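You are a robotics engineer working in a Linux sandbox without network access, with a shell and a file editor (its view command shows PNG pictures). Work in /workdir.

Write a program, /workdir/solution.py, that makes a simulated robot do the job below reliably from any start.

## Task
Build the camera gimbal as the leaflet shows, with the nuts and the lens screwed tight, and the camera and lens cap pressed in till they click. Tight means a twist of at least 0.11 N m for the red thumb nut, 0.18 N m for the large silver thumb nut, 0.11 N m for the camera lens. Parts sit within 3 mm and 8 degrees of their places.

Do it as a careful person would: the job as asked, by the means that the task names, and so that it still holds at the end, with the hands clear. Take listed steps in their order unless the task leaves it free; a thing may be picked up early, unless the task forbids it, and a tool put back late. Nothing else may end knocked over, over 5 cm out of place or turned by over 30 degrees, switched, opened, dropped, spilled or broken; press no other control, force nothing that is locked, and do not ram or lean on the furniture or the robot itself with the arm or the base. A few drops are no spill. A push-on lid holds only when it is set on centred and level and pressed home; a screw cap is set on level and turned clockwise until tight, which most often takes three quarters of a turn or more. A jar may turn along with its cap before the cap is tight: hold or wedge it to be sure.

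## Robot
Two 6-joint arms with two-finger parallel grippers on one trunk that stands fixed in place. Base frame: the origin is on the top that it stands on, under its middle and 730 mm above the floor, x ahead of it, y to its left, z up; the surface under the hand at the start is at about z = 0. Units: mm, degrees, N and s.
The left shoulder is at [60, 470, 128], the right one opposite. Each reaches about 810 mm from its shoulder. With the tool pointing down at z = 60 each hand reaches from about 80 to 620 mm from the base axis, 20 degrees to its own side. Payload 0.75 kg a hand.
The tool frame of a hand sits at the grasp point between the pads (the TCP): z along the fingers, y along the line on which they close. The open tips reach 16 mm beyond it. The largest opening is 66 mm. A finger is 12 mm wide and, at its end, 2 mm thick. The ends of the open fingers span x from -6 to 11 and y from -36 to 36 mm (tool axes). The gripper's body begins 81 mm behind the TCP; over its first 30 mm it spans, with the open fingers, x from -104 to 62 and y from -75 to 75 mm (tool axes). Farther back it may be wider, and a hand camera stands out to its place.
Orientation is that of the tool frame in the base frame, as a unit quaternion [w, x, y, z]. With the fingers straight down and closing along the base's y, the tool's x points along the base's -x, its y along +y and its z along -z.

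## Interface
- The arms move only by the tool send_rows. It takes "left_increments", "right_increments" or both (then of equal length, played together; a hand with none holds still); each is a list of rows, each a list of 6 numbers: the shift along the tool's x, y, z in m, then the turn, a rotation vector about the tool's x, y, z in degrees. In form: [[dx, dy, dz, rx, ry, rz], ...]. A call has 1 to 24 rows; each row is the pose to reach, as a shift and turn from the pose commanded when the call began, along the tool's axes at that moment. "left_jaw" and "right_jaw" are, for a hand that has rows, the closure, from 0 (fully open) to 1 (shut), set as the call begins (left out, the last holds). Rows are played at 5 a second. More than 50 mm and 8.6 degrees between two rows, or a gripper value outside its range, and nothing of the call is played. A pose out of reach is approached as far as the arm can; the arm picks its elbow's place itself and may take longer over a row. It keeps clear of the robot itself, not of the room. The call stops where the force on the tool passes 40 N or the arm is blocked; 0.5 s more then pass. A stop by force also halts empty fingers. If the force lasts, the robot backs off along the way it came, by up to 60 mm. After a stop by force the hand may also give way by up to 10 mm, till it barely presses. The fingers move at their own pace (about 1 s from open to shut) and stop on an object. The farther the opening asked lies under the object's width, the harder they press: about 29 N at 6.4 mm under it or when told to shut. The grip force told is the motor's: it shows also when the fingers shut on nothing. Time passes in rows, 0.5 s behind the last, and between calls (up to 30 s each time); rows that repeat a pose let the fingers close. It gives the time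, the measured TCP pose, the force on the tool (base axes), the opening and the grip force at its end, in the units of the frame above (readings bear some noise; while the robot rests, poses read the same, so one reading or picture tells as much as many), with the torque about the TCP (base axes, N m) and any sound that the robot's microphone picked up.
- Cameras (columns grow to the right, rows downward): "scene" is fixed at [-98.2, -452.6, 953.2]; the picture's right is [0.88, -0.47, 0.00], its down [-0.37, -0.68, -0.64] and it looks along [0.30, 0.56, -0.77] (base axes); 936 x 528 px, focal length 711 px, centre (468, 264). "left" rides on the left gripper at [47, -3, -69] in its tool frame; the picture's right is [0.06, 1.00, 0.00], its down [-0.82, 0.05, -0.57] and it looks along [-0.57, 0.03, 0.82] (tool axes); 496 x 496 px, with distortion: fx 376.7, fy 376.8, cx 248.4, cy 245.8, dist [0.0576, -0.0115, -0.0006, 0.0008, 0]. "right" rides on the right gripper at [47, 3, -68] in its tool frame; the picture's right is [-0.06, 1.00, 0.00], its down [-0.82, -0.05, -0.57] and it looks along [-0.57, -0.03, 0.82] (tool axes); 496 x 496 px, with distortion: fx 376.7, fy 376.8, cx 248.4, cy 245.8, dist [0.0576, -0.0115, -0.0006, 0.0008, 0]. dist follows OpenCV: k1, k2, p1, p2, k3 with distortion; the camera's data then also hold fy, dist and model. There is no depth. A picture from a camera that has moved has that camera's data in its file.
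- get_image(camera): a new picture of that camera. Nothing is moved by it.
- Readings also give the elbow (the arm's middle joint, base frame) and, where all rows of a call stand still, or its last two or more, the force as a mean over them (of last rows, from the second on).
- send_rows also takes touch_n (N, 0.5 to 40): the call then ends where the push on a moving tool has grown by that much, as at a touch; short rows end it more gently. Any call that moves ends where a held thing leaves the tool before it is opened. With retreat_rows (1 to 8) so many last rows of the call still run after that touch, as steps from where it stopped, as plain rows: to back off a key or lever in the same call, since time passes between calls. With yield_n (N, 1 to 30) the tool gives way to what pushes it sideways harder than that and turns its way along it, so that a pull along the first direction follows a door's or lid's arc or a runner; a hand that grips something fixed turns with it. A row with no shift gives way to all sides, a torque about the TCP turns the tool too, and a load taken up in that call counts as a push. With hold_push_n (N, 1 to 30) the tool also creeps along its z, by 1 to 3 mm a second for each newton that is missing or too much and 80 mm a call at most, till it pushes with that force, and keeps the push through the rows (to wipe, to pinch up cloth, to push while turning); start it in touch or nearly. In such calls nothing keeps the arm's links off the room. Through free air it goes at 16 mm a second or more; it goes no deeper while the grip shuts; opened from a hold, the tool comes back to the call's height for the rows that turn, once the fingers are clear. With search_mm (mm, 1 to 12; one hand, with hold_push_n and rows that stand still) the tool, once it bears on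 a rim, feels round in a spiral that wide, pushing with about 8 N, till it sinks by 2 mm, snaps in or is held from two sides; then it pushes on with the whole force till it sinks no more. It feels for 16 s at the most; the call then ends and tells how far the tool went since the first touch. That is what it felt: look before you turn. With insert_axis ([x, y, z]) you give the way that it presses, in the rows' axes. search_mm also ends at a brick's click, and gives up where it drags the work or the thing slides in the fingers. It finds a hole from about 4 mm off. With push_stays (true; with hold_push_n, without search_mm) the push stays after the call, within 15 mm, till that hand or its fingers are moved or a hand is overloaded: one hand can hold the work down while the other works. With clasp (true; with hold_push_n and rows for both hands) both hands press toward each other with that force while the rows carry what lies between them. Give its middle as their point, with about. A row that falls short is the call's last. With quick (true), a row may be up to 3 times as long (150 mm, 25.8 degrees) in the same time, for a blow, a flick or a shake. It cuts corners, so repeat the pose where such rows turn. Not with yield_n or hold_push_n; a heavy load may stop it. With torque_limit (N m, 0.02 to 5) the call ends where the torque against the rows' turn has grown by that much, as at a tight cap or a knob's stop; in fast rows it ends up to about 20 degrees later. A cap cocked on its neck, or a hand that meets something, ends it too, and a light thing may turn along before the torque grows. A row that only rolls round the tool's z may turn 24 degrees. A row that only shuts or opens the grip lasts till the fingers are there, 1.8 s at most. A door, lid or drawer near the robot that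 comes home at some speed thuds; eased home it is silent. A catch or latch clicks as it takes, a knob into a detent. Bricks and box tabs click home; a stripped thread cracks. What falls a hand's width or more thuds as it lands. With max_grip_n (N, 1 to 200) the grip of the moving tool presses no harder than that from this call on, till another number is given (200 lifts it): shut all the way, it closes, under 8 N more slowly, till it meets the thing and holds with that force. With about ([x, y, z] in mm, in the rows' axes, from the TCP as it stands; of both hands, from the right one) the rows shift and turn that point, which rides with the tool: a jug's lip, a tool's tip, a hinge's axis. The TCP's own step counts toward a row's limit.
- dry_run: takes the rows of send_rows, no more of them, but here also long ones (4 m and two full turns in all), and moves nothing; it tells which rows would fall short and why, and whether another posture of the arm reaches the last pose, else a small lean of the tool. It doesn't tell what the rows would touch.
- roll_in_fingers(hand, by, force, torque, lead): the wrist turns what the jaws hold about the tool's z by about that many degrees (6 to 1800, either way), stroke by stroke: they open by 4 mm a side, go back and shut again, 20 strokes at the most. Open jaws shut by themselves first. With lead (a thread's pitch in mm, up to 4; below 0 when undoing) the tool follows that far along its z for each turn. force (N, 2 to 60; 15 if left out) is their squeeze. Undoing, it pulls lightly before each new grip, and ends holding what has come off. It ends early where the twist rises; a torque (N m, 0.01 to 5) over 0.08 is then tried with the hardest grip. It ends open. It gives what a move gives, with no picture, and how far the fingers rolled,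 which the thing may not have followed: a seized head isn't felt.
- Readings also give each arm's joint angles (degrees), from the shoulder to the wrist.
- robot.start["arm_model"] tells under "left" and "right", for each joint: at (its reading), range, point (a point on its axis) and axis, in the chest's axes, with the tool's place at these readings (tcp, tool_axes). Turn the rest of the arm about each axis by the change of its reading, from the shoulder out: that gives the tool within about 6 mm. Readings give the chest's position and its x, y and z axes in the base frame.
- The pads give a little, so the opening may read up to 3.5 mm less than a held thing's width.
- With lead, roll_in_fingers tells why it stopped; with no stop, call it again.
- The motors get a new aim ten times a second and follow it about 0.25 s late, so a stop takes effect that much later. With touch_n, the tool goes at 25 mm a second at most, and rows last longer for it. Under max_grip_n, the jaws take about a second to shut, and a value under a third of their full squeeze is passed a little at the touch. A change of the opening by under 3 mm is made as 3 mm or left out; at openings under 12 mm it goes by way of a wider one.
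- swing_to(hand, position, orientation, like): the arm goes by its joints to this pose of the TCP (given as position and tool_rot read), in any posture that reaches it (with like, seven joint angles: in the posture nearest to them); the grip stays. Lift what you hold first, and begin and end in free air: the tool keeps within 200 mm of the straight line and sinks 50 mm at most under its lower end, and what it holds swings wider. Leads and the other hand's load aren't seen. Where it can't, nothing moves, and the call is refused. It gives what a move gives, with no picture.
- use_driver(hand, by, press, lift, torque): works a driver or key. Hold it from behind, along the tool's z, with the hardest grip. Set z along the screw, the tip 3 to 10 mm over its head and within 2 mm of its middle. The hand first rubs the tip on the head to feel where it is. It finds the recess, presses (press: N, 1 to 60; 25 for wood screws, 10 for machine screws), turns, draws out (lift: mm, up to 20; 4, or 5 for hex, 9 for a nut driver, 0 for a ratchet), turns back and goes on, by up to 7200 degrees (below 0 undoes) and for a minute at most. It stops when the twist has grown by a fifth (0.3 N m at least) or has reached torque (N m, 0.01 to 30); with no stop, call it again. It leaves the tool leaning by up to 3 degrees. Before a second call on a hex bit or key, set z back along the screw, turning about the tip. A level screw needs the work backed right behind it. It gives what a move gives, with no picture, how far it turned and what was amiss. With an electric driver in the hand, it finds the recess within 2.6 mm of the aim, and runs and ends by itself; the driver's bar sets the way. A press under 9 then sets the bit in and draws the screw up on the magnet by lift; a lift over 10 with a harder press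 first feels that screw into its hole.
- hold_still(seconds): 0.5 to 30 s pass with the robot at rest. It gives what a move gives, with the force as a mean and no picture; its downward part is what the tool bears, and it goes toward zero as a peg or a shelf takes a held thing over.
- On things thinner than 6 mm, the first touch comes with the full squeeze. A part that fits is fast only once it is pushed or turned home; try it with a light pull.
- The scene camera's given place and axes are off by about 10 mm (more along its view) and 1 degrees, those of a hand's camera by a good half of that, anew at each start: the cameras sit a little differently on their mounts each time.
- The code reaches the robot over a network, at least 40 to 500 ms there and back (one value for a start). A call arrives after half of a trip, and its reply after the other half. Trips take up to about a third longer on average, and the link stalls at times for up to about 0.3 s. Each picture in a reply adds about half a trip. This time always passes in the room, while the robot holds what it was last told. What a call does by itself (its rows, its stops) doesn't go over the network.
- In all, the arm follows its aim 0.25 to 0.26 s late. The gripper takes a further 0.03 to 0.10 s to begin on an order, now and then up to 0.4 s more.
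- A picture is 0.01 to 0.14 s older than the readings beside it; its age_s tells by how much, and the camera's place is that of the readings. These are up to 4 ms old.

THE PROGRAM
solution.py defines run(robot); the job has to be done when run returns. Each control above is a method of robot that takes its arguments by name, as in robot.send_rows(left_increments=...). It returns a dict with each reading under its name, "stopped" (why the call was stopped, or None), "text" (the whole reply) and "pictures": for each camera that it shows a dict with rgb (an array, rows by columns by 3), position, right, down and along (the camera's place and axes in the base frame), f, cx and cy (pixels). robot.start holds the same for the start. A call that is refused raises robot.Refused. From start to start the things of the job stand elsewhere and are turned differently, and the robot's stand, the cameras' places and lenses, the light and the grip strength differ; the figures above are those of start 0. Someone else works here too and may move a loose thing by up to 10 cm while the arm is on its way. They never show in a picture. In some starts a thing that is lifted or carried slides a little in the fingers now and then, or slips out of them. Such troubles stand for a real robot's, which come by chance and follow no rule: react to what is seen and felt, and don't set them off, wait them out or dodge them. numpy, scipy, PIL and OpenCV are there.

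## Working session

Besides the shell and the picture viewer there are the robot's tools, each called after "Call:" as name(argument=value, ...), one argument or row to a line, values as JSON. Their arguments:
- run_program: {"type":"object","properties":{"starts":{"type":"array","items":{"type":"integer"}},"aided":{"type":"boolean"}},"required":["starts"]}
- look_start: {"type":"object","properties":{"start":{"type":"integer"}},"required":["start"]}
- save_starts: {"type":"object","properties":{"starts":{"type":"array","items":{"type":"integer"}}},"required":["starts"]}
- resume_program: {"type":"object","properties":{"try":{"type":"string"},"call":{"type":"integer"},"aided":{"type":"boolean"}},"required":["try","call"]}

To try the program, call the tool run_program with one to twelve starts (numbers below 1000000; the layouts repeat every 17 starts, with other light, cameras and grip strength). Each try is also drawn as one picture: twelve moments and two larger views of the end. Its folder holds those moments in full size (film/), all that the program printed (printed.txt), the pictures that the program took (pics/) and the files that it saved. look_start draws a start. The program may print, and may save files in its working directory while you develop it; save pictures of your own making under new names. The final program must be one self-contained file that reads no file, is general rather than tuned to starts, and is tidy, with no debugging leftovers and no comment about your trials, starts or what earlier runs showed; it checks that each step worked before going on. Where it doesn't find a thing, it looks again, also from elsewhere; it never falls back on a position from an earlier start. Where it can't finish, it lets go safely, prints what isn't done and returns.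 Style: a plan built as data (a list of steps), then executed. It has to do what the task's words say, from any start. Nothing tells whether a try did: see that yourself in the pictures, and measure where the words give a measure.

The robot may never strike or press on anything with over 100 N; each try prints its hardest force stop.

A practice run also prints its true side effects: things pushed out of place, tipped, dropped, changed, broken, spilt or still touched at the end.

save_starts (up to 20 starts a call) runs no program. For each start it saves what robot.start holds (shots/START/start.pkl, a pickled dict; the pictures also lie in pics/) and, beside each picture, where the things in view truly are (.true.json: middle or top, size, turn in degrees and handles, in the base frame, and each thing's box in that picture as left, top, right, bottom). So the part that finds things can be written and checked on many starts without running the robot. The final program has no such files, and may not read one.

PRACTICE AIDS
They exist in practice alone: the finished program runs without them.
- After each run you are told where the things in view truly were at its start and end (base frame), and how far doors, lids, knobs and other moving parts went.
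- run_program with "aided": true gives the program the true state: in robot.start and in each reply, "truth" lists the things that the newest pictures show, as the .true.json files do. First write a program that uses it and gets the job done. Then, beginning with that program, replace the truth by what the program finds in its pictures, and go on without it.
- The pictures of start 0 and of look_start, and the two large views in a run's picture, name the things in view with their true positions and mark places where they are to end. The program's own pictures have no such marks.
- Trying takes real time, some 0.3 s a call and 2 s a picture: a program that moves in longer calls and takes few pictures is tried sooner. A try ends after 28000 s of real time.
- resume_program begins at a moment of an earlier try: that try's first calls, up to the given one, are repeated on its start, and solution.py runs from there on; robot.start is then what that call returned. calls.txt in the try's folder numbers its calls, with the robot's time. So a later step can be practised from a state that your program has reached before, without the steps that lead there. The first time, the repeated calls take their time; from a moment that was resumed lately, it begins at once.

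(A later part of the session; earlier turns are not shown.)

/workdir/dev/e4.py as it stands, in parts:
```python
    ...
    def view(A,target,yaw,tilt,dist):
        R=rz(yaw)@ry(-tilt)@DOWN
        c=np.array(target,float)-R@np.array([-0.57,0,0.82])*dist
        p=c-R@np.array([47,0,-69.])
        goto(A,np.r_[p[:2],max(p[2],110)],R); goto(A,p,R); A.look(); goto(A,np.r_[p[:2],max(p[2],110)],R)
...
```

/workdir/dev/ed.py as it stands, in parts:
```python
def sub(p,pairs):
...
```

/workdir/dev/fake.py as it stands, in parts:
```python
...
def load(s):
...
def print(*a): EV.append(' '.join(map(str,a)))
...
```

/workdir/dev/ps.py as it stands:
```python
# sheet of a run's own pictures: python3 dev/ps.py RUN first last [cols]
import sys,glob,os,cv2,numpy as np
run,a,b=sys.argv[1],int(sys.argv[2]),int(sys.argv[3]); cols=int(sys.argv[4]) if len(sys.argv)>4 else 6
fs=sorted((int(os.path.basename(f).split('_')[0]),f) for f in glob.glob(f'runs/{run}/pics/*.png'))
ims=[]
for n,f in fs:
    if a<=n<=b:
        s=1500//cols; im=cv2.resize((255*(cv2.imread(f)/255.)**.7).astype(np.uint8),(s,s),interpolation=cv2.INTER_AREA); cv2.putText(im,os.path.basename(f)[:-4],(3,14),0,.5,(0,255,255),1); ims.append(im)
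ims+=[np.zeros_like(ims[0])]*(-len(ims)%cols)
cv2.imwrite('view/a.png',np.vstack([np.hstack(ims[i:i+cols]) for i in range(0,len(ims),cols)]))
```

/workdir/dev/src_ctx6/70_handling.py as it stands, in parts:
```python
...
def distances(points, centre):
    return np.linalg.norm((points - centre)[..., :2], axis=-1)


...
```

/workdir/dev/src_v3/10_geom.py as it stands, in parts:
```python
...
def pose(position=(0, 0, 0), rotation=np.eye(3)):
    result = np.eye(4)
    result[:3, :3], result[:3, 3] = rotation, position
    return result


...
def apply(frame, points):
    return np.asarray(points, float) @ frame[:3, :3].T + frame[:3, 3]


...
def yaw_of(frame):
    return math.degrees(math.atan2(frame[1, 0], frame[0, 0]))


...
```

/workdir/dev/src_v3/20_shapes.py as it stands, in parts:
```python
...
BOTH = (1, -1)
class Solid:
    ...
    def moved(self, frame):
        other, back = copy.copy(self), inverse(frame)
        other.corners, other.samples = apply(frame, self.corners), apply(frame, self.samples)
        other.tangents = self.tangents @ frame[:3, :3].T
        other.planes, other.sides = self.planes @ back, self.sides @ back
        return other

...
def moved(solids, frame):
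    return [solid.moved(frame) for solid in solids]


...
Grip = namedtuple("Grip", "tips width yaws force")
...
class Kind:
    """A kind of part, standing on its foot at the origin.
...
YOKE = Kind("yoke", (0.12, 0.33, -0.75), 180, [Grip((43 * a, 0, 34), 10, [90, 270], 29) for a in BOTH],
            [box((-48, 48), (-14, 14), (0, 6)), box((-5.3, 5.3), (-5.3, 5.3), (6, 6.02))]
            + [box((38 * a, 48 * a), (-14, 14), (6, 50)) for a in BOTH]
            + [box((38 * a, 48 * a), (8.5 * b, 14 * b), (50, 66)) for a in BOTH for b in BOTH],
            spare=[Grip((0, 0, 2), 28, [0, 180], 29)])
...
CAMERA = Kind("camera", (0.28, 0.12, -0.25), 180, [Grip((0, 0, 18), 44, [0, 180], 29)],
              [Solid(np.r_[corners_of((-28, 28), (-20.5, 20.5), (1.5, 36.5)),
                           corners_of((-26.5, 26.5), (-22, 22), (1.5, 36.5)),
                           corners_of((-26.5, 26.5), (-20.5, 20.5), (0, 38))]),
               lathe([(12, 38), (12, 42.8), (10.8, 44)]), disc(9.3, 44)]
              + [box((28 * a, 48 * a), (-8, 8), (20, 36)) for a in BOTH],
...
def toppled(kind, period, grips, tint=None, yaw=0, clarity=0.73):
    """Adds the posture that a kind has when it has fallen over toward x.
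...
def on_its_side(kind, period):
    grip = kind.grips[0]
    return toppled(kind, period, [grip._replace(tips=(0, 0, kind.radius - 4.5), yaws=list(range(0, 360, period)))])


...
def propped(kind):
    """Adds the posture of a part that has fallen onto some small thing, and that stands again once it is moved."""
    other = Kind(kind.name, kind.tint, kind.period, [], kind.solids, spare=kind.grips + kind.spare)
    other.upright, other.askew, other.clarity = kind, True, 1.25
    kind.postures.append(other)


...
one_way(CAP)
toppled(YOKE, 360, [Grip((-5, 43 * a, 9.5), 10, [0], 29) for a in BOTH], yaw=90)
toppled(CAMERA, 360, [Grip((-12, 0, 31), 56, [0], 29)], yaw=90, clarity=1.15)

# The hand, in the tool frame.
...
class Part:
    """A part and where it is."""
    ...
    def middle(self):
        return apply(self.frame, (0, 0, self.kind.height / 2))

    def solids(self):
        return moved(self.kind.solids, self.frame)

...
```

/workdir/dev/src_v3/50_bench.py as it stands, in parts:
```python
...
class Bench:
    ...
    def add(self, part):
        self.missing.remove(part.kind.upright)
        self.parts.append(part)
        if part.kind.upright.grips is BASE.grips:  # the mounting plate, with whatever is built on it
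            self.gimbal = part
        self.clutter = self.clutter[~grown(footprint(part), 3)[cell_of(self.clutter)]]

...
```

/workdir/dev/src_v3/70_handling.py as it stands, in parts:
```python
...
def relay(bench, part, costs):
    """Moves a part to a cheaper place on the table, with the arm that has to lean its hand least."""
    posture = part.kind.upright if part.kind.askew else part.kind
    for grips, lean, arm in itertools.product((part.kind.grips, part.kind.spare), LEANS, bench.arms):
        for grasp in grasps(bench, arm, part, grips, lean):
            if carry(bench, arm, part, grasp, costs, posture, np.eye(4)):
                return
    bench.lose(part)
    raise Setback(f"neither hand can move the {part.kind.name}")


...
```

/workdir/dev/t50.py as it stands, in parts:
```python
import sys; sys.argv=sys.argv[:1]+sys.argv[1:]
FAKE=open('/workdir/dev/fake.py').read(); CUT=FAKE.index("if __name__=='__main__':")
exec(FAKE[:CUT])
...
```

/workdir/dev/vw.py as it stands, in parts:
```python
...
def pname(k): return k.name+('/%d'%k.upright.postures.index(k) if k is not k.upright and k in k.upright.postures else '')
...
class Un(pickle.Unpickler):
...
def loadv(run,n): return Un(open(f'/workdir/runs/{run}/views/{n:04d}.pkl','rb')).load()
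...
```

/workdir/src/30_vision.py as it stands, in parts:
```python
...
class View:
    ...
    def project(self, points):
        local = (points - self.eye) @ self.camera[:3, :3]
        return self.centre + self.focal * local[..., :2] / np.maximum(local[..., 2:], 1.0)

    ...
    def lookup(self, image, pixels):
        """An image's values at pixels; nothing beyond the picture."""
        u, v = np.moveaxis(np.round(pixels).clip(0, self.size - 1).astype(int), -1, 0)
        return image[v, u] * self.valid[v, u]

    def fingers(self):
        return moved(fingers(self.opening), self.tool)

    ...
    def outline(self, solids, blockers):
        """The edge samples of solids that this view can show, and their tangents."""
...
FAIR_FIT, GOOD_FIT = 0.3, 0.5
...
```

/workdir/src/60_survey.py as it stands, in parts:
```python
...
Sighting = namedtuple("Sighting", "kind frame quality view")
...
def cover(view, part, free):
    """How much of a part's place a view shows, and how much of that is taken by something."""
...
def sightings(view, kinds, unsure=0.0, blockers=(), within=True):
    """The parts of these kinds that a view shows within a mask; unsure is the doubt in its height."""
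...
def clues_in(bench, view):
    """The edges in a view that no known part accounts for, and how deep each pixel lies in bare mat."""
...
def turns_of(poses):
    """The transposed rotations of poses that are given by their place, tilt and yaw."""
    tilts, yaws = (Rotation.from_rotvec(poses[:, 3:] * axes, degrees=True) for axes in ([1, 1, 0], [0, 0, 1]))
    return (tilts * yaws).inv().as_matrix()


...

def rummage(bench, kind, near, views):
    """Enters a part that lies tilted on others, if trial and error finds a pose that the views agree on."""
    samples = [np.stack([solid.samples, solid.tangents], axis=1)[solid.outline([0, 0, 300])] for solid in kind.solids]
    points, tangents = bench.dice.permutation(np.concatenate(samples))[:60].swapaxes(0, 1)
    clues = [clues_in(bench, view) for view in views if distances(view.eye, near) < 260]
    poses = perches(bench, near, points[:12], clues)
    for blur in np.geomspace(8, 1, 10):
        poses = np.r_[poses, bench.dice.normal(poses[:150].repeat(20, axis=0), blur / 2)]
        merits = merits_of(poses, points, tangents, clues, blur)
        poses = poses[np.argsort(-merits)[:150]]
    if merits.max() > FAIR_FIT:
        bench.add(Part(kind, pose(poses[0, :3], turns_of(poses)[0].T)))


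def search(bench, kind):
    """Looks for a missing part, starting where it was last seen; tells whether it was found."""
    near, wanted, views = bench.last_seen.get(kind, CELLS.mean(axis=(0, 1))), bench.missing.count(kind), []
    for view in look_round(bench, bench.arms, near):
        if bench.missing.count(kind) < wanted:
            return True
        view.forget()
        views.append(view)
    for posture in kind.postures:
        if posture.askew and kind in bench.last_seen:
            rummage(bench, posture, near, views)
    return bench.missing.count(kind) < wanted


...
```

Call:
run_program(
  starts=[18,19,20,21,22,23,46,125],
  aided=true,
)

```text
start 18: the program ran to its end; ended at 1020 s after 596 calls; force stops 0; side effects: none; picture: runs/064_start18/film.png
truly, at the start (base frame, mm): gimbal mounting plate middle [328.0, 62.0, 24.0], turned 13.0 degrees; tall blue damper middle [441.0, 152.0, 8.0], turned 139.0 degrees; short white damper middle [361.0, 154.0, 6.0], turned -96.0 degrees; tall blue damper middle [263.0, 195.0, 8.0], turned 4.0 degrees; short white damper middle [240.0, 321.0, 6.0], turned 174.0 degrees; tall blue damper middle [299.0, 289.0, 8.0], turned -147.0 degrees; short white damper middle [106.0, 218.0, 6.0], turned 13.0 degrees; tall blue damper middle [339.0, 383.0, 8.0], turned -157.0 degrees; short white damper middle [274.0, 395.0, 6.0], turned 126.0 degrees; floating plate middle [418.0, 267.0, 20.0], turned -85.0 degrees; pan motor middle [180.0, -293.0, 10.0], turned -89.0 degrees; gimbal yoke middle [235.0, -189.0, 33.0], turned -12.0 degrees; red thumb nut middle [212.0, 136.0, 6.0], turned 165.0 degrees; red thumb nut middle [220.0, -47.0, 6.0], turned -29.0 degrees; red thumb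 nut middle [150.0, 167.0, 6.0], turned -8.0 degrees; red thumb nut middle [214.0, 77.0, 6.0], turned 120.0 degrees
truly, at the end (base frame, mm): gimbal mounting plate middle [389.0, 426.0, 24.0], turned 18.0 degrees; tall blue damper middle [441.0, 152.0, 8.0], turned 139.0 degrees; short white damper middle [361.0, 154.0, 6.0], turned -96.0 degrees; tall blue damper middle [422.0, 474.0, 14.0], turned 66.0 degrees; short white damper middle [240.0, 321.0, 6.0], turned 174.0 degrees; tall blue damper middle [299.0, 289.0, 8.0], turned -147.0 degrees; short white damper middle [106.0, 218.0, 6.0], turned 13.0 degrees; tall blue damper middle [193.0, 226.0, 8.0], turned 162.0 degrees; short white damper middle [274.0, 395.0, 6.0], turned 126.0 degrees; floating plate middle [303.0, 92.0, 20.0], turned 120.0 degrees; pan motor middle [180.0, -293.0, 10.0], turned -89.0 degrees; gimbal yoke middle [235.0, -189.0, 33.0], turned -12.0 degrees; red thumb nut middle [212.0, 136.0, 6.0], turned 165.0 degrees; red thumb nut middle [220.0, -47.0, 6.0], turned -29.0 degrees; red thumb nut middle [150.0, 167.0, 6.0], turned -8.0 degrees; red thumb nut middle [214.0, 77.0, 6.0], turned 120.0 degrees
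DROPPED at 168
missing [] [([389.0, 306.0, 42.0], 48.0, 26, [-2.0, 85.0])]

start 19: the program ran to its end; ended at 1156 s after 611 calls; force stops 0; side effects: none; picture: runs/064_start19/film.png
truly, at the start (base frame, mm): gimbal mounting plate middle [279.0, -20.0, 24.0], turned 140.0 degrees; tall blue damper middle [438.0, 136.0, 8.0], turned -17.0 degrees; short white damper middle [224.0, 280.0, 6.0], turned 76.0 degrees; tall blue damper middle [321.0, 200.0, 8.0], turned -145.0 degrees; short white damper middle [229.0, 230.0, 6.0], turned -54.0 degrees; tall blue damper middle [199.0, 343.0, 8.0], turned 150.0 degrees; short white damper middle [152.0, 159.0, 6.0], turned -164.0 degrees; tall blue damper middle [120.0, -43.0, 8.0], turned 146.0 degrees; short white damper middle [277.0, 264.0, 6.0], turned 49.0 degrees; floating plate middle [412.0, 230.0, 20.0], turned -90.0 degrees; pan motor middle [369.0, -160.0, 10.0], turned 167.0 degrees; gimbal yoke middle [139.0, -254.0, 33.0], turned 160.0 degrees; red thumb nut middle [114.0, 248.0, 6.0], turned 34.0 degrees; red thumb nut middle [299.0, 313.0, 6.0], turned -94.0 degrees; red thumb nut middle [502.0, 312.0, 6.0], turned 95.0 degrees; red thumb nut middle [302.0, 421.0, 6.0], turned -18.0 degrees
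truly, at the end (base frame, mm): gimbal mounting plate middle [402.0, 389.0, 24.0], turned -162.0 degrees; tall blue damper middle [438.0, 136.0, 8.0], turned -17.0 degrees; short white damper middle [224.0, 280.0, 6.0], turned 76.0 degrees; tall blue damper middle [369.0, 342.0, 14.0], turned -118.0 degrees; short white damper middle [229.0, 230.0, 6.0], turned -54.0 degrees; tall blue damper middle [199.0, 343.0, 8.0], turned 150.0 degrees; short white damper middle [152.0, 159.0, 6.0], turned -164.0 degrees; tall blue damper middle [120.0, -43.0, 8.0], turned 146.0 degrees; short white damper middle [277.0, 264.0, 6.0], turned 49.0 degrees; floating plate middle [592.0, 450.0, 20.0], turned 0.0 degrees; pan motor middle [369.0, -160.0, 10.0], turned 167.0 degrees; gimbal yoke middle [139.0, -254.0, 33.0], turned 160.0 degrees; red thumb nut middle [114.0, 248.0, 6.0], turned 34.0 degrees; red thumb nut middle [299.0, 313.0, 6.0], turned -94.0 degrees; red thumb nut middle [502.0, 312.0, 6.0], turned 95.0 degrees; red thumb nut middle [244.0, 163.0, 6.0], turned -59.0 degrees
DROPPED at 165
missing [] [([369.0, 189.0, 43.0], 171.0, 26, [-2.0, 88.0])]

start 20: the program ran to its end; ended at 1112 s after 742 calls; force stops 0; side effects: none; picture: runs/064_start20/film.png
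truly, at the start (base frame, mm): gimbal mounting plate middle [350.0, 19.0, 24.0], turned -94.0 degrees; tall blue damper middle [494.0, -9.0, 8.0], turned 154.0 degrees; short white damper middle [163.0, 270.0, 6.0], turned 40.0 degrees; tall blue damper middle [320.0, -128.0, 8.0], turned -109.0 degrees; short white damper middle [484.0, 379.0, 6.0], turned 56.0 degrees; tall blue damper middle [223.0, 129.0, 8.0], turned 108.0 degrees; short white damper middle [302.0, 235.0, 6.0], turned -93.0 degrees; tall blue damper middle [401.0, 148.0, 8.0], turned -64.0 degrees; short white damper middle [83.0, 245.0, 6.0], turned 153.0 degrees; floating plate middle [465.0, 242.0, 20.0], turned -94.0 degrees; pan motor middle [247.0, 70.0, 10.0], turned 104.0 degrees; gimbal yoke middle [206.0, -160.0, 33.0], turned -17.0 degrees; red thumb nut middle [436.0, 110.0, 6.0], turned -94.0 degrees; red thumb nut middle [451.0, -24.0, 6.0], turned 93.0 degrees; red thumb nut middle [261.0, 216.0, 6.0], turned -164.0 degrees; red thumb nut middle [368.0, 219.0, 6.0], turned 166.0 degrees
truly, at the end (base frame, mm): gimbal mounting plate middle [368.0, 345.0, 24.0], turned -59.0 degrees; tall blue damper middle [360.0, 287.0, 14.0], turned 67.0 degrees; short white damper middle [163.0, 270.0, 6.0], turned 40.0 degrees; short white damper middle [484.0, 379.0, 6.0], turned 56.0 degrees; tall blue damper middle [314.0, 367.0, 14.0], turned 149.0 degrees; short white damper middle [302.0, 235.0, 6.0], turned -93.0 degrees; short white damper middle [83.0, 245.0, 6.0], turned 153.0 degrees; floating plate middle [367.0, 346.0, 42.0], turned -59.0 degrees; pan motor middle [247.0, 70.0, 10.0], turned 104.0 degrees; gimbal yoke middle [206.0, -160.0, 33.0], turned -17.0 degrees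; red thumb nut middle [436.0, 110.0, 6.0], turned -94.0 degrees; red thumb nut middle [451.0, -24.0, 6.0], turned 93.0 degrees; red thumb nut middle [261.0, 216.0, 6.0], turned -164.0 degrees; red thumb nut middle [368.0, 219.0, 6.0], turned 166.0 degrees; large silver thumb nut middle [465.0, -234.0, 7.0], turned -125.0 degrees; survey camera middle [336.0, -312.0, 22.0], turned 77.0 degrees
DROPPED at 386
missing [] [([360.0, 345.0, 45.0], -103.0, 21, [6.0, 84.0])]

start 21: the program ran to its end; ended at 1220 s after 737 calls; force stops 0; side effects: none; picture: runs/064_start21/film.png
truly, at the start (base frame, mm): gimbal mounting plate middle [377.0, -33.0, 24.0], turned 89.0 degrees; tall blue damper middle [218.0, 42.0, 8.0], turned 66.0 degrees; short white damper middle [440.0, 173.0, 6.0], turned -178.0 degrees; tall blue damper middle [286.0, -12.0, 8.0], turned -134.0 degrees; short white damper middle [157.0, 53.0, 6.0], turned 142.0 degrees; tall blue damper middle [280.0, 386.0, 8.0], turned -144.0 degrees; short white damper middle [251.0, 119.0, 6.0], turned -149.0 degrees; tall blue damper middle [132.0, 277.0, 8.0], turned 129.0 degrees; short white damper middle [392.0, 283.0, 6.0], turned -42.0 degrees; floating plate middle [351.0, 139.0, 20.0], turned 96.0 degrees; pan motor middle [76.0, -220.0, 10.0], turned -173.0 degrees; gimbal yoke middle [212.0, -134.0, 33.0], turned -48.0 degrees; red thumb nut middle [275.0, 432.0, 6.0], turned -136.0 degrees; red thumb nut middle [262.0, 321.0, 6.0], turned -106.0 degrees; red thumb nut middle [202.0, 305.0, 6.0], turned -141.0 degrees; red thumb nut middle [186.0, 197.0, 6.0], turned 30.0 degrees
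truly, at the end (base frame, mm): gimbal mounting plate middle [381.0, 372.0, 24.0], turned -161.0 degrees; short white damper middle [440.0, 173.0, 6.0], turned -178.0 degrees; tall blue damper middle [413.0, 421.0, 14.0], turned -76.0 degrees; short white damper middle [157.0, 53.0, 6.0], turned 142.0 degrees; short white damper middle [251.0, 119.0, 6.0], turned -149.0 degrees; short white damper middle [285.0, 249.0, 6.0], turned -61.0 degrees; floating plate middle [381.0, 372.0, 42.0], turned -161.0 degrees; pan motor middle [76.0, -220.0, 10.0], turned -173.0 degrees; gimbal yoke middle [212.0, -134.0, 33.0], turned -48.0 degrees; red thumb nut middle [275.0, 432.0, 6.0], turned -136.0 degrees; red thumb nut middle [262.0, 321.0, 6.0], turned -106.0 degrees; red thumb nut middle [202.0, 305.0, 6.0], turned -141.0 degrees; red thumb nut middle [186.0, 197.0, 6.0], turned 30.0 degrees; large silver thumb nut middle [395.0, -250.0, 7.0], turned -163.0 degrees; survey camera middle [221.0, -346.0, 22.0], turned 109.0 degrees; camera lens middle [508.0, -242.0, 15.0], turned 93.0 degrees
DROPPED at 395
missing [] [([317.0, 332.0, 54.0], 70.0, 31, [0.0, 108.0])]

start 22: the program ran to its end; ended at 1284 s after 778 calls; force stops 0; side effects: none; picture: runs/064_start22/film.png
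truly, at the start (base frame, mm): gimbal mounting plate middle [257.0, 59.0, 24.0], turned 63.0 degrees; tall blue damper middle [384.0, 151.0, 8.0], turned 122.0 degrees; short white damper middle [259.0, -100.0, 6.0], turned -175.0 degrees; tall blue damper middle [135.0, -33.0, 8.0], turned -17.0 degrees; short white damper middle [435.0, -8.0, 6.0], turned 161.0 degrees; tall blue damper middle [151.0, 141.0, 8.0], turned 125.0 degrees; short white damper middle [153.0, 335.0, 6.0], turned -170.0 degrees; tall blue damper middle [78.0, 103.0, 8.0], turned -72.0 degrees; short white damper middle [198.0, 210.0, 6.0], turned -34.0 degrees; floating plate middle [364.0, 364.0, 20.0], turned 51.0 degrees; pan motor middle [237.0, -198.0, 10.0], turned -2.0 degrees; gimbal yoke middle [519.0, -304.0, 33.0], turned -38.0 degrees; red thumb nut middle [410.0, 106.0, 6.0], turned -107.0 degrees; red thumb nut middle [287.0, 187.0, 6.0], turned 99.0 degrees; red thumb nut middle [208.0, 421.0, 6.0], turned 147.0 degrees; red thumb nut middle [133.0, 212.0, 6.0], turned 55.0 degrees
truly, at the end (base frame, mm): gimbal mounting plate middle [356.0, 370.0, 24.0], turned 124.0 degrees; short white damper middle [259.0, -100.0, 6.0], turned -175.0 degrees; short white damper middle [435.0, -8.0, 6.0], turned 161.0 degrees; tall blue damper middle [300.0, 388.0, 14.0], turned -156.0 degrees; short white damper middle [153.0, 335.0, 6.0], turned -170.0 degrees; tall blue damper middle [352.0, 312.0, 14.0], turned 2.0 degrees; short white damper middle [198.0, 210.0, 6.0], turned -34.0 degrees; floating plate middle [355.0, 371.0, 42.0], turned 124.0 degrees; pan motor middle [237.0, -198.0, 10.0], turned -2.0 degrees; gimbal yoke middle [519.0, -304.0, 33.0], turned -38.0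 degrees; red thumb nut middle [410.0, 106.0, 6.0], turned -107.0 degrees; red thumb nut middle [287.0, 187.0, 6.0], turned 99.0 degrees; red thumb nut middle [208.0, 421.0, 6.0], turned 147.0 degrees; red thumb nut middle [133.0, 212.0, 6.0], turned 55.0 degrees; large silver thumb nut middle [190.0, -128.0, 7.0], turned 40.0 degrees; survey camera middle [346.0, -94.0, 22.0], turned 16.0 degrees
DROPPED at 413
missing [] [([313.0, 343.0, 48.0], 61.0, 26, [0.0, 96.0])]

start 23: the program ran to its end; ended at 1295 s after 758 calls; force stops 0; side effects: none; picture: runs/064_start23/film.png
truly, at the start (base frame, mm): gimbal mounting plate middle [365.0, 16.0, 24.0], turned -86.0 degrees; tall blue damper middle [132.0, 154.0, 8.0], turned 87.0 degrees; short white damper middle [250.0, -103.0, 6.0], turned -174.0 degrees; tall blue damper middle [454.0, 306.0, 8.0], turned 151.0 degrees; short white damper middle [357.0, -115.0, 6.0], turned -112.0 degrees; tall blue damper middle [306.0, 333.0, 8.0], turned -5.0 degrees; short white damper middle [165.0, 251.0, 6.0], turned 175.0 degrees; tall blue damper middle [286.0, 377.0, 8.0], turned 94.0 degrees; floating plate middle [403.0, 163.0, 20.0], turned -23.0 degrees; pan motor middle [455.0, -185.0, 10.0], turned 86.0 degrees; gimbal yoke middle [72.0, -137.0, 33.0], turned -167.0 degrees; red thumb nut middle [238.0, -7.0, 6.0], turned 172.0 degrees; red thumb nut middle [407.0, -109.0, 6.0], turned -76.0 degrees; large silver thumb nut middle [436.0, -273.0, 7.0], turned -129.0 degrees; survey camera middle [215.0, 100.0, 22.0], turned 108.0 degrees; camera lens middle [573.0, -222.0, 15.0], turned -127.0 degrees
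truly, at the end (base frame, mm): gimbal mounting plate middle [371.0, 339.0, 24.0], turned -57.0 degrees; short white damper middle [250.0, -103.0, 6.0], turned -174.0 degrees; short white damper middle [357.0, -115.0, 6.0], turned -112.0 degrees; short white damper middle [165.0, 251.0, 6.0], turned 175.0 degrees; short white damper middle [299.0, 156.0, 6.0], turned 136.0 degrees; floating plate middle [371.0, 339.0, 42.0], turned 123.0 degrees; pan motor middle [455.0, -185.0, 10.0], turned 86.0 degrees; gimbal yoke middle [72.0, -137.0, 33.0], turned -167.0 degrees; red thumb nut middle [238.0, -7.0, 6.0], turned 172.0 degrees; red thumb nut middle [407.0, -109.0, 6.0], turned -76.0 degrees; red thumb nut middle [248.0, 284.0, 6.0], turned -163.0 degrees; red thumb nut middle [291.0, 239.0, 6.0], turned 69.0 degrees; large silver thumb nut middle [436.0, -273.0, 7.0], turned -129.0 degrees; survey camera middle [215.0, 100.0, 22.0], turned 108.0 degrees; camera lens middle [573.0, -222.0, 15.0], turned -127.0 degrees; lens cap middle [298.0, -338.0, 6.0], turned -24.0 degrees
DROPPED at 401
missing [] [([424.0, 270.0, 43.0], 35.0, 36, [0.0, 86.0])]

start 46: the program ran to its end; ended at 2517 s after 1493 calls; force stops 0; side effects: none; picture: runs/064_start46/film.png
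truly, at the start (base frame, mm): gimbal mounting plate middle [447.0, 9.0, 24.0], turned 4.0 degrees; tall blue damper middle [508.0, 378.0, 8.0], turned 32.0 degrees; short white damper middle [303.0, 196.0, 6.0], turned -88.0 degrees; tall blue damper middle [415.0, 120.0, 8.0], turned -43.0 degrees; short white damper middle [222.0, 501.0, 6.0], turned 73.0 degrees; tall blue damper middle [252.0, 291.0, 8.0], turned 176.0 degrees; short white damper middle [332.0, 140.0, 6.0], turned 123.0 degrees; tall blue damper middle [231.0, 105.0, 8.0], turned -171.0 degrees; short white damper middle [310.0, 444.0, 6.0], turned 23.0 degrees; floating plate middle [395.0, 269.0, 20.0], turned -79.0 degrees; pan motor middle [300.0, -11.0, 10.0], turned 155.0 degrees; gimbal yoke middle [240.0, -108.0, 33.0], turned 127.0 degrees; red thumb nut middle [189.0, 126.0, 6.0], turned -114.0 degrees; red thumb nut middle [200.0, 350.0, 6.0], turned -29.0 degrees; red thumb nut middle [179.0, 171.0, 6.0], turned -169.0 degrees; red thumb nut middle [261.0, 339.0, 6.0], turned 33.0 degrees
truly, at the end (base frame, mm): gimbal mounting plate middle [375.0, 392.0, 24.0], turned 98.0 degrees; tall blue damper middle [346.0, 342.0, 14.0], turned 7.0 degrees; short white damper middle [334.0, 433.0, 32.0], turned -44.0 degrees; tall blue damper middle [417.0, 352.0, 14.0], turned -16.0 degrees; short white damper middle [417.0, 352.0, 32.0], turned 41.0 degrees; short white damper middle [346.0, 342.0, 32.0], turned 151.0 degrees; tall blue damper middle [333.0, 433.0, 14.0], turned -128.0 degrees; floating plate middle [375.0, 392.0, 42.0], turned -83.0 degrees; pan motor middle [375.0, 393.0, 36.0], turned -137.0 degrees; gimbal yoke middle [376.0, 392.0, 79.0], turned -83.0 degrees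; red thumb nut middle [405.0, 443.0, 44.0], turned -77.0 degrees; red thumb nut middle [417.0, 351.0, 44.0], turned 44.0 degrees; red thumb nut middle [333.0, 433.0, 44.0], turned -143.0 degrees; red thumb nut middle [346.0, 342.0, 44.0], turned 7.0 degrees; large silver thumb nut middle [375.0, 392.0, 58.0], turned 176.0 degrees; survey camera middle [298.0, 389.0, 29.0], turned -174.0 degrees
DROPPED at 1305
missing [] []
put on the camera: the camera is not where it was
put on the camera: the camera is not where it was
put on the camera: the camera is not where it was
put on the camera: the camera is not where it was
put on the camera: the camera is not where it was
put on the camera: the camera is not where it was
GAVE UP put on the camera

start 125: the program ran to its end; ended at 433 s after 284 calls; force stops 0; side effects: none; picture: runs/064_start125/film.png
truly, at the start (base frame, mm): gimbal mounting plate middle [365.0, 16.0, 24.0], turned -86.0 degrees; tall blue damper middle [132.0, 154.0, 8.0], turned 87.0 degrees; short white damper middle [250.0, -103.0, 6.0], turned -174.0 degrees; tall blue damper middle [454.0, 306.0, 8.0], turned 151.0 degrees; short white damper middle [357.0, -115.0, 6.0], turned -112.0 degrees; tall blue damper middle [306.0, 333.0, 8.0], turned -5.0 degrees; short white damper middle [165.0, 251.0, 6.0], turned 175.0 degrees; tall blue damper middle [286.0, 377.0, 8.0], turned 94.0 degrees; short white damper middle [299.0, 156.0, 6.0], turned 136.0 degrees; floating plate middle [404.0, 163.0, 20.0], turned -23.0 degrees; pan motor middle [455.0, -185.0, 10.0], turned 86.0 degrees; gimbal yoke middle [72.0, -137.0, 33.0], turned -167.0 degrees; red thumb nut middle [238.0, -7.0, 6.0], turned 172.0 degrees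; red thumb nut middle [407.0, -110.0, 6.0], turned -76.0 degrees; red thumb nut middle [248.0, 284.0, 6.0], turned -163.0 degrees; red thumb nut middle [291.0, 239.0, 6.0], turned 69.0 degrees
truly, at the end (base frame, mm): gimbal mounting plate middle [371.0, 351.0, 24.0], turned -58.0 degrees; tall blue damper middle [132.0, 154.0, 8.0], turned 87.0 degrees; short white damper middle [250.0, -103.0, 6.0], turned -174.0 degrees; tall blue damper middle [213.0, 233.0, 8.0], turned -9.0 degrees; short white damper middle [357.0, -115.0, 6.0], turned -112.0 degrees; tall blue damper middle [316.0, 370.0, 14.0], turned 96.0 degrees; short white damper middle [165.0, 251.0, 6.0], turned 175.0 degrees; tall blue damper middle [322.0, 208.0, 8.0], turned 58.0 degrees; short white damper middle [299.0, 156.0, 6.0], turned 136.0 degrees; floating plate middle [404.0, 163.0, 20.0], turned -23.0 degrees; pan motor middle [455.0, -185.0, 10.0], turned 86.0 degrees; gimbal yoke middle [72.0, -137.0, 33.0], turned -167.0 degrees; red thumb nut middle [238.0, -7.0, 6.0], turned 172.0 degrees; red thumb nut middle [407.0, -110.0, 6.0], turned -76.0 degrees; red thumb nut middle [248.0, 284.0, 6.0], turned -163.0 degrees; red thumb nut middle [291.0, 239.0, 6.0], turned 69.0 degrees
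set out the mounting plate: parts have been moved
```

```bash
cd /workdir; grep -n -A200 "DROPPED" runs/064_start46/log.txt | grep -v "  >" | cut -c1-260 | head -90
```

```text
636:[1305 2055s] PRINT DROPPED at 1305
637-[1313 2064s]   found camera/2 [301. 392.  22.] yaw 104 true []
638-[1313 2064s]  search done camera True 8
639-[1313 2064s] PRINT missing [] []
640-[1313 2064s] CHECKPOINT tighten the silver thumb nut cpu 168
641-[1313 2064s] STEP put on the camera
642-[1321 2087s]   fit spot q 0.26 n 259 at [301.32 389.11  -0.  ] moved [-0.12 -3.17 -0.  ] [-0.  -0.  -6.8]
643-[1321 2087s]   fit spot q 0.28 n 261 at [302.71 389.39  -0.  ] moved [ 1.27 -2.88 -0.  ] [-0.  -0.  -8.4]
644-[1321 2087s] PRINT put on the camera: the camera is not where it was
645-[1331 2100s]   found camera/2 [301. 392.  22.] yaw 105 true []
646-[1331 2100s]  search done camera True 4
647-[1339 2123s]   fit spot q 0.27 n 262 at [301.5  388.41  -0.  ] moved [ 0.57 -4.07 -0.  ] [ 0.  -0.  -7.8]
648-[1339 2123s]   fit spot q 0.30 n 261 at [302.72 387.96   0.  ] moved [ 1.78 -4.52  0.  ] [ -0.   -0.  -13.5]
649-[1339 2123s] PRINT put on the camera: the camera is not where it was
650-[1361 2177s]   found camera/2 [301. 392.  22.] yaw 104 true []
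651-[1361 2177s]  search done camera True 16
652-[1371 2208s]   fit spot q 0.27 n 261 at [303.1  388.49   0.  ] moved [ 1.8  -3.75 -0.  ] [ 0.  -0.  -7.7]
653-[1371 2208s]   fit spot q 0.27 n 261 at [303.06 389.47   0.  ] moved [ 1.77 -2.77  0.  ] [-0.  -0.  -8.7]
654-[1371 2208s] PRINT put on the camera: the camera is not where it was
655-[1394 2267s]   found camera/2 [301. 392.  22.] yaw 105 true []
656-[1394 2267s]  search done camera True 17
657-[1402 2290s]   fit spot q 0.29 n 259 at [302.73 388.35   0.  ] moved [ 1.67 -4.08 -0.  ] [ 0.   0.  -7.9]
658-[1402 2290s]   fit spot q 0.28 n 259 at [302.72 389.26   0.  ] moved [ 1.66 -3.17 -0.  ] [-0.  -0.  -9.1]
659-[1402 2290s] PRINT put on the camera: the camera is not where it was
660-[1445 2401s]   found camera/2 [301. 393.  22.] yaw 104 true []
661-[1445 2401s]  search done camera True 37
662-[1453 2426s]   fit spot q 0.28 n 262 at [301.5  388.47  -0.  ] moved [ 0.35 -4.18 -0.  ] [ 0.  -0.  -7.5]
663-[1453 2426s]   fit spot q 0.31 n 261 at [302.68 388.11   0.  ] moved [ 1.53 -4.54 -0.  ] [  0.   -0.  -12.5]
664-[1453 2426s] PRINT put on the camera: the camera is not where it was
665-[1485 2494s]   found camera/2 [302. 393.  22.] yaw 104 true []
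666-[1485 2494s]  search done camera True 26
667-[1493 2517s]   fit spot q 0.26 n 261 at [301.38 389.22   0.  ] moved [-0.46 -3.47 -0.  ] [-0.  -0.  -6.6]
668-[1493 2517s]   fit spot q 0.29 n 261 at [302.77 388.02  -0.  ] moved [ 0.92 -4.68 -0.  ] [ -0.   -0.  -12.6]
669-[1493 2517s] PRINT put on the camera: the camera is not where it was
670-[1493 2517s] PRINT GAVE UP put on the camera
```

```bash
cd /workdir && python3 dev/ps.py 064_start46 1313 1340 3; ls runs/064_start46/fits | tail -12
```

```text
1243.jpg
1250.jpg
1261.jpg
1271.jpg
1290.jpg
1296.jpg
1321.jpg
1339.jpg
1371.jpg
1402.jpg
1453.jpg
1493.jpg
```

View /workdir/runs/064_start46/fits/1321.jpg

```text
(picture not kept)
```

```bash
cd /workdir && for s in 25 27 34 43 45; do echo == $s; cat runs/063_start$s/printed.txt | tail -5; grep -A60 "DROPPED" runs/063_start$s/log.txt | grep "found\|picked\|spot\|put down\|search done" | cut -c1-200 | head -8; done; grep -n "askew" src/*.py
```

```text
== 25
missing [] [([279.0, 172.0, 47.0], -113.0, 90, [19.0, 74.0])]
put on the pan motor: neither hand can move the pan motor
put on the pan motor: neither hand can move the pan motor
put on the pan motor: neither hand can move the pan motor
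GAVE UP put on the pan motor
[1058 1754s]   found pan motor/2 [278. 171.  47.] yaw 156 true [([279.0, 172.0, 47.0], -113.0, 90, [19.0, 74.0])]
[1058 1754s]  search done pan motor True 8
[1073 1777s]   found pan motor/2 [278. 170.  47.] yaw -24 true [([279.0, 172.0, 47.0], -113.0, 90, [19.0, 74.0])]
[1073 1777s]  search done pan motor True 11
[1088 1799s]   found pan motor/2 [278. 170.  47.] yaw -23 true [([279.0, 172.0, 47.0], -113.0, 90, [19.0, 74.0])]
[1088 1799s]  search done pan motor True 11
== 27
missing [] [([347.0, 178.0, 47.0], 41.0, 90, [18.0, 77.0])]
put on the pan motor: neither hand can move the pan motor
put on the pan motor: neither hand can move the pan motor
put on the pan motor: neither hand can move the pan motor
GAVE UP put on the pan motor
[1146 1832s]   found pan motor/2 [349. 178.  47.] yaw 130 true [([347.0, 178.0, 47.0], 41.0, 90, [18.0, 77.0])]
[1146 1832s]  search done pan motor True 13
[1155 1842s]   found pan motor/2 [349. 178.  47.] yaw 129 true [([347.0, 178.0, 47.0], 41.0, 90, [18.0, 77.0])]
[1155 1842s]  search done pan motor True 5
[1173 1864s]   found pan motor/2 [349. 178.  47.] yaw -50 true [([347.0, 178.0, 47.0], 41.0, 90, [18.0, 77.0])]
[1173 1864s]  search done pan motor True 14
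== 34
put on the pan motor: the pan motor has shifted in the fingers
DROPPED at 996
missing ['yoke'] [([191.0, 254.0, 31.0], -164.0, 106, [0.0, 62.0])]
[1309 2123s]  search done yoke False 313
== 43
put on the floating plate: the floating plate won't go on
put on the floating plate: the floating plate has shifted in the fingers
put on the pan motor: the pan motor has shifted in the fingers
DROPPED at 1159
missing [] [([275.0, 233.0, 14.0], -84.0, 90, [0.0, 28.0])]
[1168 2140s]   found yoke/2 [277. 234.  14.] yaw -174 true [([275.0, 233.0, 14.0], -84.0, 90, [0.0, 28.0])]
[1168 2140s]  search done yoke True 9
[1176 2153s]   fit spot q 0.69 n 291 at [276.86 233.75   0.  ] moved [-0.02 -0.38  0.  ] [-0.  -0.   0.1]
[1182 2165s]  picked yoke by left lean 0 at [277. 234.] tcp [272.16 279.22  55.04] tilt 0.4 q6 132 w 9.0 Fz -4.1 Mz 0.02 part [275.09 236.4   28.53]
[1197 2189s]   fit spot q 0.64 n 327 at [214.99 162.96   0.  ] moved [ 0.03 -0.27  0.  ] [ 0.  -0.  -0.5]
[1197 2189s]  put down
[1205 2196s]   fit spot q 0.68 n 316 at [215.08 162.65  -0.  ] moved [ 0.09 -0.31 -0.  ] [ 0. -0.  0.]
[1214 2214s]  picked yoke by left lean -42 at [215. 163.] tcp [172.36 151.27  48.16] tilt 42.5 q6 6 w 9.0 Fz -3.4 Mz 0.02 part [213.62 164.6   25.26]
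== 45
DROPPED at 1400
missing [] []
[1417 2277s]   found camera [232. 387.  22.] yaw 104 true []
[1417 2277s]  search done camera True 17
[1421 2292s]   fit spot q 0.73 n 228 at [232.93 386.92  -0.  ] moved [ 0.45 -0.56 -0.  ] [-0.   0.  -0.1]
[1425 2299s]  picked camera by left lean 0 at [233. 387.] tcp [232.8  384.51  64.49] tilt 0.3 q6 50 w 43.4 Fz -4.5 Mz 0.02 part [231.96 387.47  29.89]
[1428 2303s]   fit spot q 0.73 n 223 at [373.   479.38  -0.  ] moved [ 0.39 -0.01 -0.  ] [-0.  -0.   0.4]
[1444 2327s]   fit spot q 0.68 n 480 at [372.94 479.29  -0.  ] moved [-0.06 -0.09 -0.  ] [ 0.  -0.  -0.2]
src/20_shapes.py:118:        self.upright, self.postures, self.twin, self.clarity, self.askew = self, [self], None, 1.0, False
src/20_shapes.py:202:    other.upright, other.askew, other.clarity = kind, True, 1.25
src/60_survey.py:130:    if not kind.askew:
src/60_survey.py:139:    loose = 4 * kind.askew
src/60_survey.py:156:                if best.quality > FAIR_FIT + 0.05 + 0.1 * kind.askew and stands_out(view, Part(kind, best.frame), free):
src/60_survey.py:379:        if posture.askew and kind in bench.last_seen:
src/70_handling.py:85:    part.frame = found.frame if part.kind.askew else standing(found.frame, part.frame[2, 3])
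src/70_handling.py:200:    posture = part.kind.upright if part.kind.askew else part.kind
```

```bash
cd /workdir && cat > /tmp/ed3.py <<'EOF'
import sys; sys.path.insert(0,'/workdir/dev')
from ed import sub
sub('/workdir/src/20_shapes.py',[
('''        self.upright, self.postures, self.twin, self.clarity, self.askew = self, [self], None, 1.0, False
''','''        self.upright, self.settled, self.postures = self, self, [self]
        self.twin, self.clarity, self.askew = None, 1.0, False
'''),
('''    grip = kind.grips[0]
    return toppled(kind, period, [grip._replace(tips=(0, 0, kind.radius - 4.5), yaws=list(range(0, 360, period)))])
''','''    grip = kind.grips[0]._replace(tips=(0, 0, kind.radius - 4.5), yaws=list(range(0, 360, period)))
    side = toppled(kind, period, [grip])
    side.spare.append(Grip((0, 0, 1.6 * kind.radius - 9), kind.height, [90, 270], 14))
    return side
'''),
('''    """Adds the posture of a part that has fallen onto some small thing, and that stands again once it is moved."""
    other = Kind(kind.name, kind.tint, kind.period, [], kind.solids, spare=kind.grips + kind.spare)
    other.upright, other.askew, other.clarity = kind, True, 1.25
    kind.postures.append(other)
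''','''    """Adds the tilted posture of a part that has fallen onto another, and that settles once it is moved."""
    other = Kind(kind.name, kind.tint, kind.period, [], kind.solids, spare=kind.grips + kind.spare)
    other.upright, other.settled, other.askew, other.clarity = kind.upright, kind, True, 1.25
    kind.upright.postures.append(other)
'''),
('''toppled(YOKE, 360, [Grip((-5, 43 * a, 9.5), 10, [0], 29) for a in BOTH], yaw=90)
toppled(CAMERA, 360, [Grip((-12, 0, 31), 56, [0], 29)], yaw=90, clarity=1.15)
''','''propped(toppled(YOKE, 360, [Grip((-5, 43 * a, 9.5), 10, [0], 29) for a in BOTH], yaw=90))
propped(toppled(CAMERA, 360, [Grip((-12, 0, 31), 56, [0], 29)], yaw=90, clarity=1.15))
''')])
sub('/workdir/src/70_handling.py',[
('''    posture = part.kind.upright if part.kind.askew else part.kind
''',''),
('''costs, posture, np.eye(4)):''','''costs, part.kind.settled, np.eye(4)):''')])
sub('/workdir/src/60_survey.py',[
('''def rummage(bench, kind, near, views):
    """Enters a part that lies tilted on others, if trial and error finds a pose that the views agree on."""
''','''def rummage(bench, kind, near, clues):
    """The pose of a part that lies tilted on others, found by trial and error, and how well the views agree on it."""
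'''),
('''    clues = [clues_in(bench, view) for view in views if distances(view.eye, near) < 260]
''',''),
('''    if merits.max() > FAIR_FIT:
        bench.add(Part(kind, pose(poses[0, :3], turns_of(poses)[0].T)))
''','''    return Sighting(kind, pose(poses[0, :3], turns_of(poses)[0].T), merits.max(), None)
'''),
('''    for posture in kind.postures:
        if posture.askew and kind in bench.last_seen:
            rummage(bench, posture, near, views)
    return bench.missing.count(kind) < wanted
''','''    clues = [clues_in(bench, view) for view in views if distances(view.eye, near) < 260]
    best = max((rummage(bench, posture, near, clues) for posture in kind.postures if posture.askew),
               key=lambda sighting: sighting.quality, default=None)
    if best and best.quality > FAIR_FIT:
        bench.add(Part(best.kind, best.frame))
    return bench.missing.count(kind) < wanted
''')])
EOF
python3 /tmp/ed3.py; awk 'length>120' src/*.py; cat > dev/t57.py <<'EOF'
from vw import *
import time
C={'063_start34':(YOKE,996),'064_start46':(CAMERA,1305),'063_start46':(CAMERA,1339),'063_start43':(YOKE,1159),'063_start45':(CAMERA,1400)}
for run in sys.argv[1:]:
    kind,n=C[run]
    b=Un(open(f'runs/{run}/ck/{n}.pkl','rb')).load()[1]
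    ns=[int(os.path.basename(f)[:4]) for f in sorted(glob.glob(f'runs/{run}/views/*.pkl'))]
    views=[loadv(run,k)[0] for k in ns if k>n]; near=b.last_seen[kind]
    known=[s for p in b.parts for s in p.solids()]
    for v in views[:8]:
        t=time.time()
        print(run,[(pname(s.kind),Part(s.kind,s.frame).middle.round(),round(s.quality,2),'tilt %.0f'%math.degrees(math.acos(min(1,s.frame[2,2])))) for s in sightings(v,kind.postures,blockers=known)],'%.1fs'%(time.time()-t))
    clues=[clues_in(b,v) for v in views if distances(v.eye,near)<260]
    for k in kind.postures:
        if k.askew:
            s=rummage(b,k,near,clues); print(run,len(clues),pname(k),Part(k,s.frame).middle,'%.2f'%s.quality,'yaw %.0f tilt %.0f'%(yaw_of(s.frame),math.degrees(math.acos(s.frame[2,2]))),flush=True)
EOF
(python3 dev/t57.py 063_start34 063_start43 > /tmp/a.txt 2>&1 & python3 dev/t57.py 064_start46 063_start46 063_start45 > /tmp/b.txt 2>&1; wait); cat /tmp/a.txt /tmp/b.txt
```

```text
063_start34 [] 0.3s
063_start34 [] 6.8s
063_start34 [] 0.3s
063_start34 [] 5.8s
063_start34 [] 0.0s
063_start34 [] 0.0s
063_start34 [] 0.3s
063_start34 [] 8.0s
063_start34 28 yoke/1 [193.45 245.73  20.38] 0.09 yaw 7 tilt 53
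063_start34 28 yoke/3 [192.9  252.38  30.24] 0.29 yaw 103 tilt 19
063_start43 [] 0.0s
063_start43 [('yoke/2', array([277., 234.,  14.]), np.float64(0.59), 'tilt 0')] 7.9s
063_start43 [] 0.3s
063_start43 [] 0.3s
063_start43 4 yoke/1 [171.42 447.96  58.95] 0.15 yaw -74 tilt 54
063_start43 4 yoke/3 [330.49 387.1   30.33] 0.06 yaw 40 tilt 59
064_start46 [] 0.1s
064_start46 [('camera/3', array([304., 392.,  24.]), np.float64(0.42), 'tilt 15')] 8.4s
064_start46 [] 0.0s
064_start46 [('camera/3', array([304., 392.,  25.]), np.float64(0.42), 'tilt 15')] 8.4s
064_start46 [] 0.0s
064_start46 [] 9.0s
064_start46 [] 9.0s
064_start46 [] 8.2s
064_start46 26 camera/1 [514.82 243.71  16.13] 0.39 yaw -82 tilt 53
064_start46 26 camera/3 [305.05 391.24  27.22] 0.41 yaw 99 tilt 13
063_start46 [] 0.3s
063_start46 [] 8.2s
063_start46 [] 0.3s
063_start46 [] 0.3s
063_start46 [] 8.3s
063_start46 [] 0.0s
063_start46 [] 0.3s
063_start46 [] 0.3s
063_start46 29 camera/1 [355.27 342.35 133.34] 0.42 yaw 163 tilt 2
063_start46 29 camera/3 [354.95 341.68 127.72] 0.20 yaw 73 tilt 2
063_start45 [] 0.0s
063_start45 [] 0.0s
063_start45 [('camera/3', array([232., 386.,  22.]), np.float64(0.25), 'tilt 10')] 7.2s
063_start45 [('camera', array([232., 387.,  22.]), np.float64(0.6), 'tilt 0')] 7.7s
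063_start45 4 camera/1 [234.06 386.39  23.53] 0.35 yaw -76 tilt 3
063_start45 4 camera/3 [230.4  382.89  19.29] 0.22 yaw -165 tilt 5
```

```bash
cd /workdir && cat > dev/t58.py <<'EOF'
from vw import *
run,kind,n='063_start45',CAMERA,1400
b=Un(open(f'runs/{run}/ck/{n}.pkl','rb')).load()[1]
ns=[int(os.path.basename(f)[:4]) for f in sorted(glob.glob(f'runs/{run}/views/*.pkl'))]
v=[loadv(run,k)[0] for k in ns if k>n][2]
known=[s for p in b.parts for s in p.solids()]
import vw
_s=stands_out
def so(view,part,free):
    r=_s(view,part,free); print(pname(part.kind),r,cover(view,part,free),view.lookup(view.valid, view.project(apply(part.frame, part.kind.cloud))).mean(), 'q',sys._getframe(1).f_locals['best'].quality,sys._getframe(1).f_locals['overlap']); return r
vw.stands_out=so
s=sightings(v,kind.postures,blockers=known)[0]
im=cv2.resize(v.rgb[:,:,::-1],None,fx=2,fy=2)
for u in v.project(v.outline(moved(s.kind.solids,s.frame),v.fingers())[0]): cv2.circle(im,tuple((u*2).astype(int)),1,(0,255,255),-1)
cv2.imwrite('view/a.png',im)
EOF
python3 dev/t58.py
```

```text
camera/3 True (np.float64(0.7241703930336549), np.float64(0.8155671108222294)) 1.0 q 0.5519643793228498 0.6757452574525745
```

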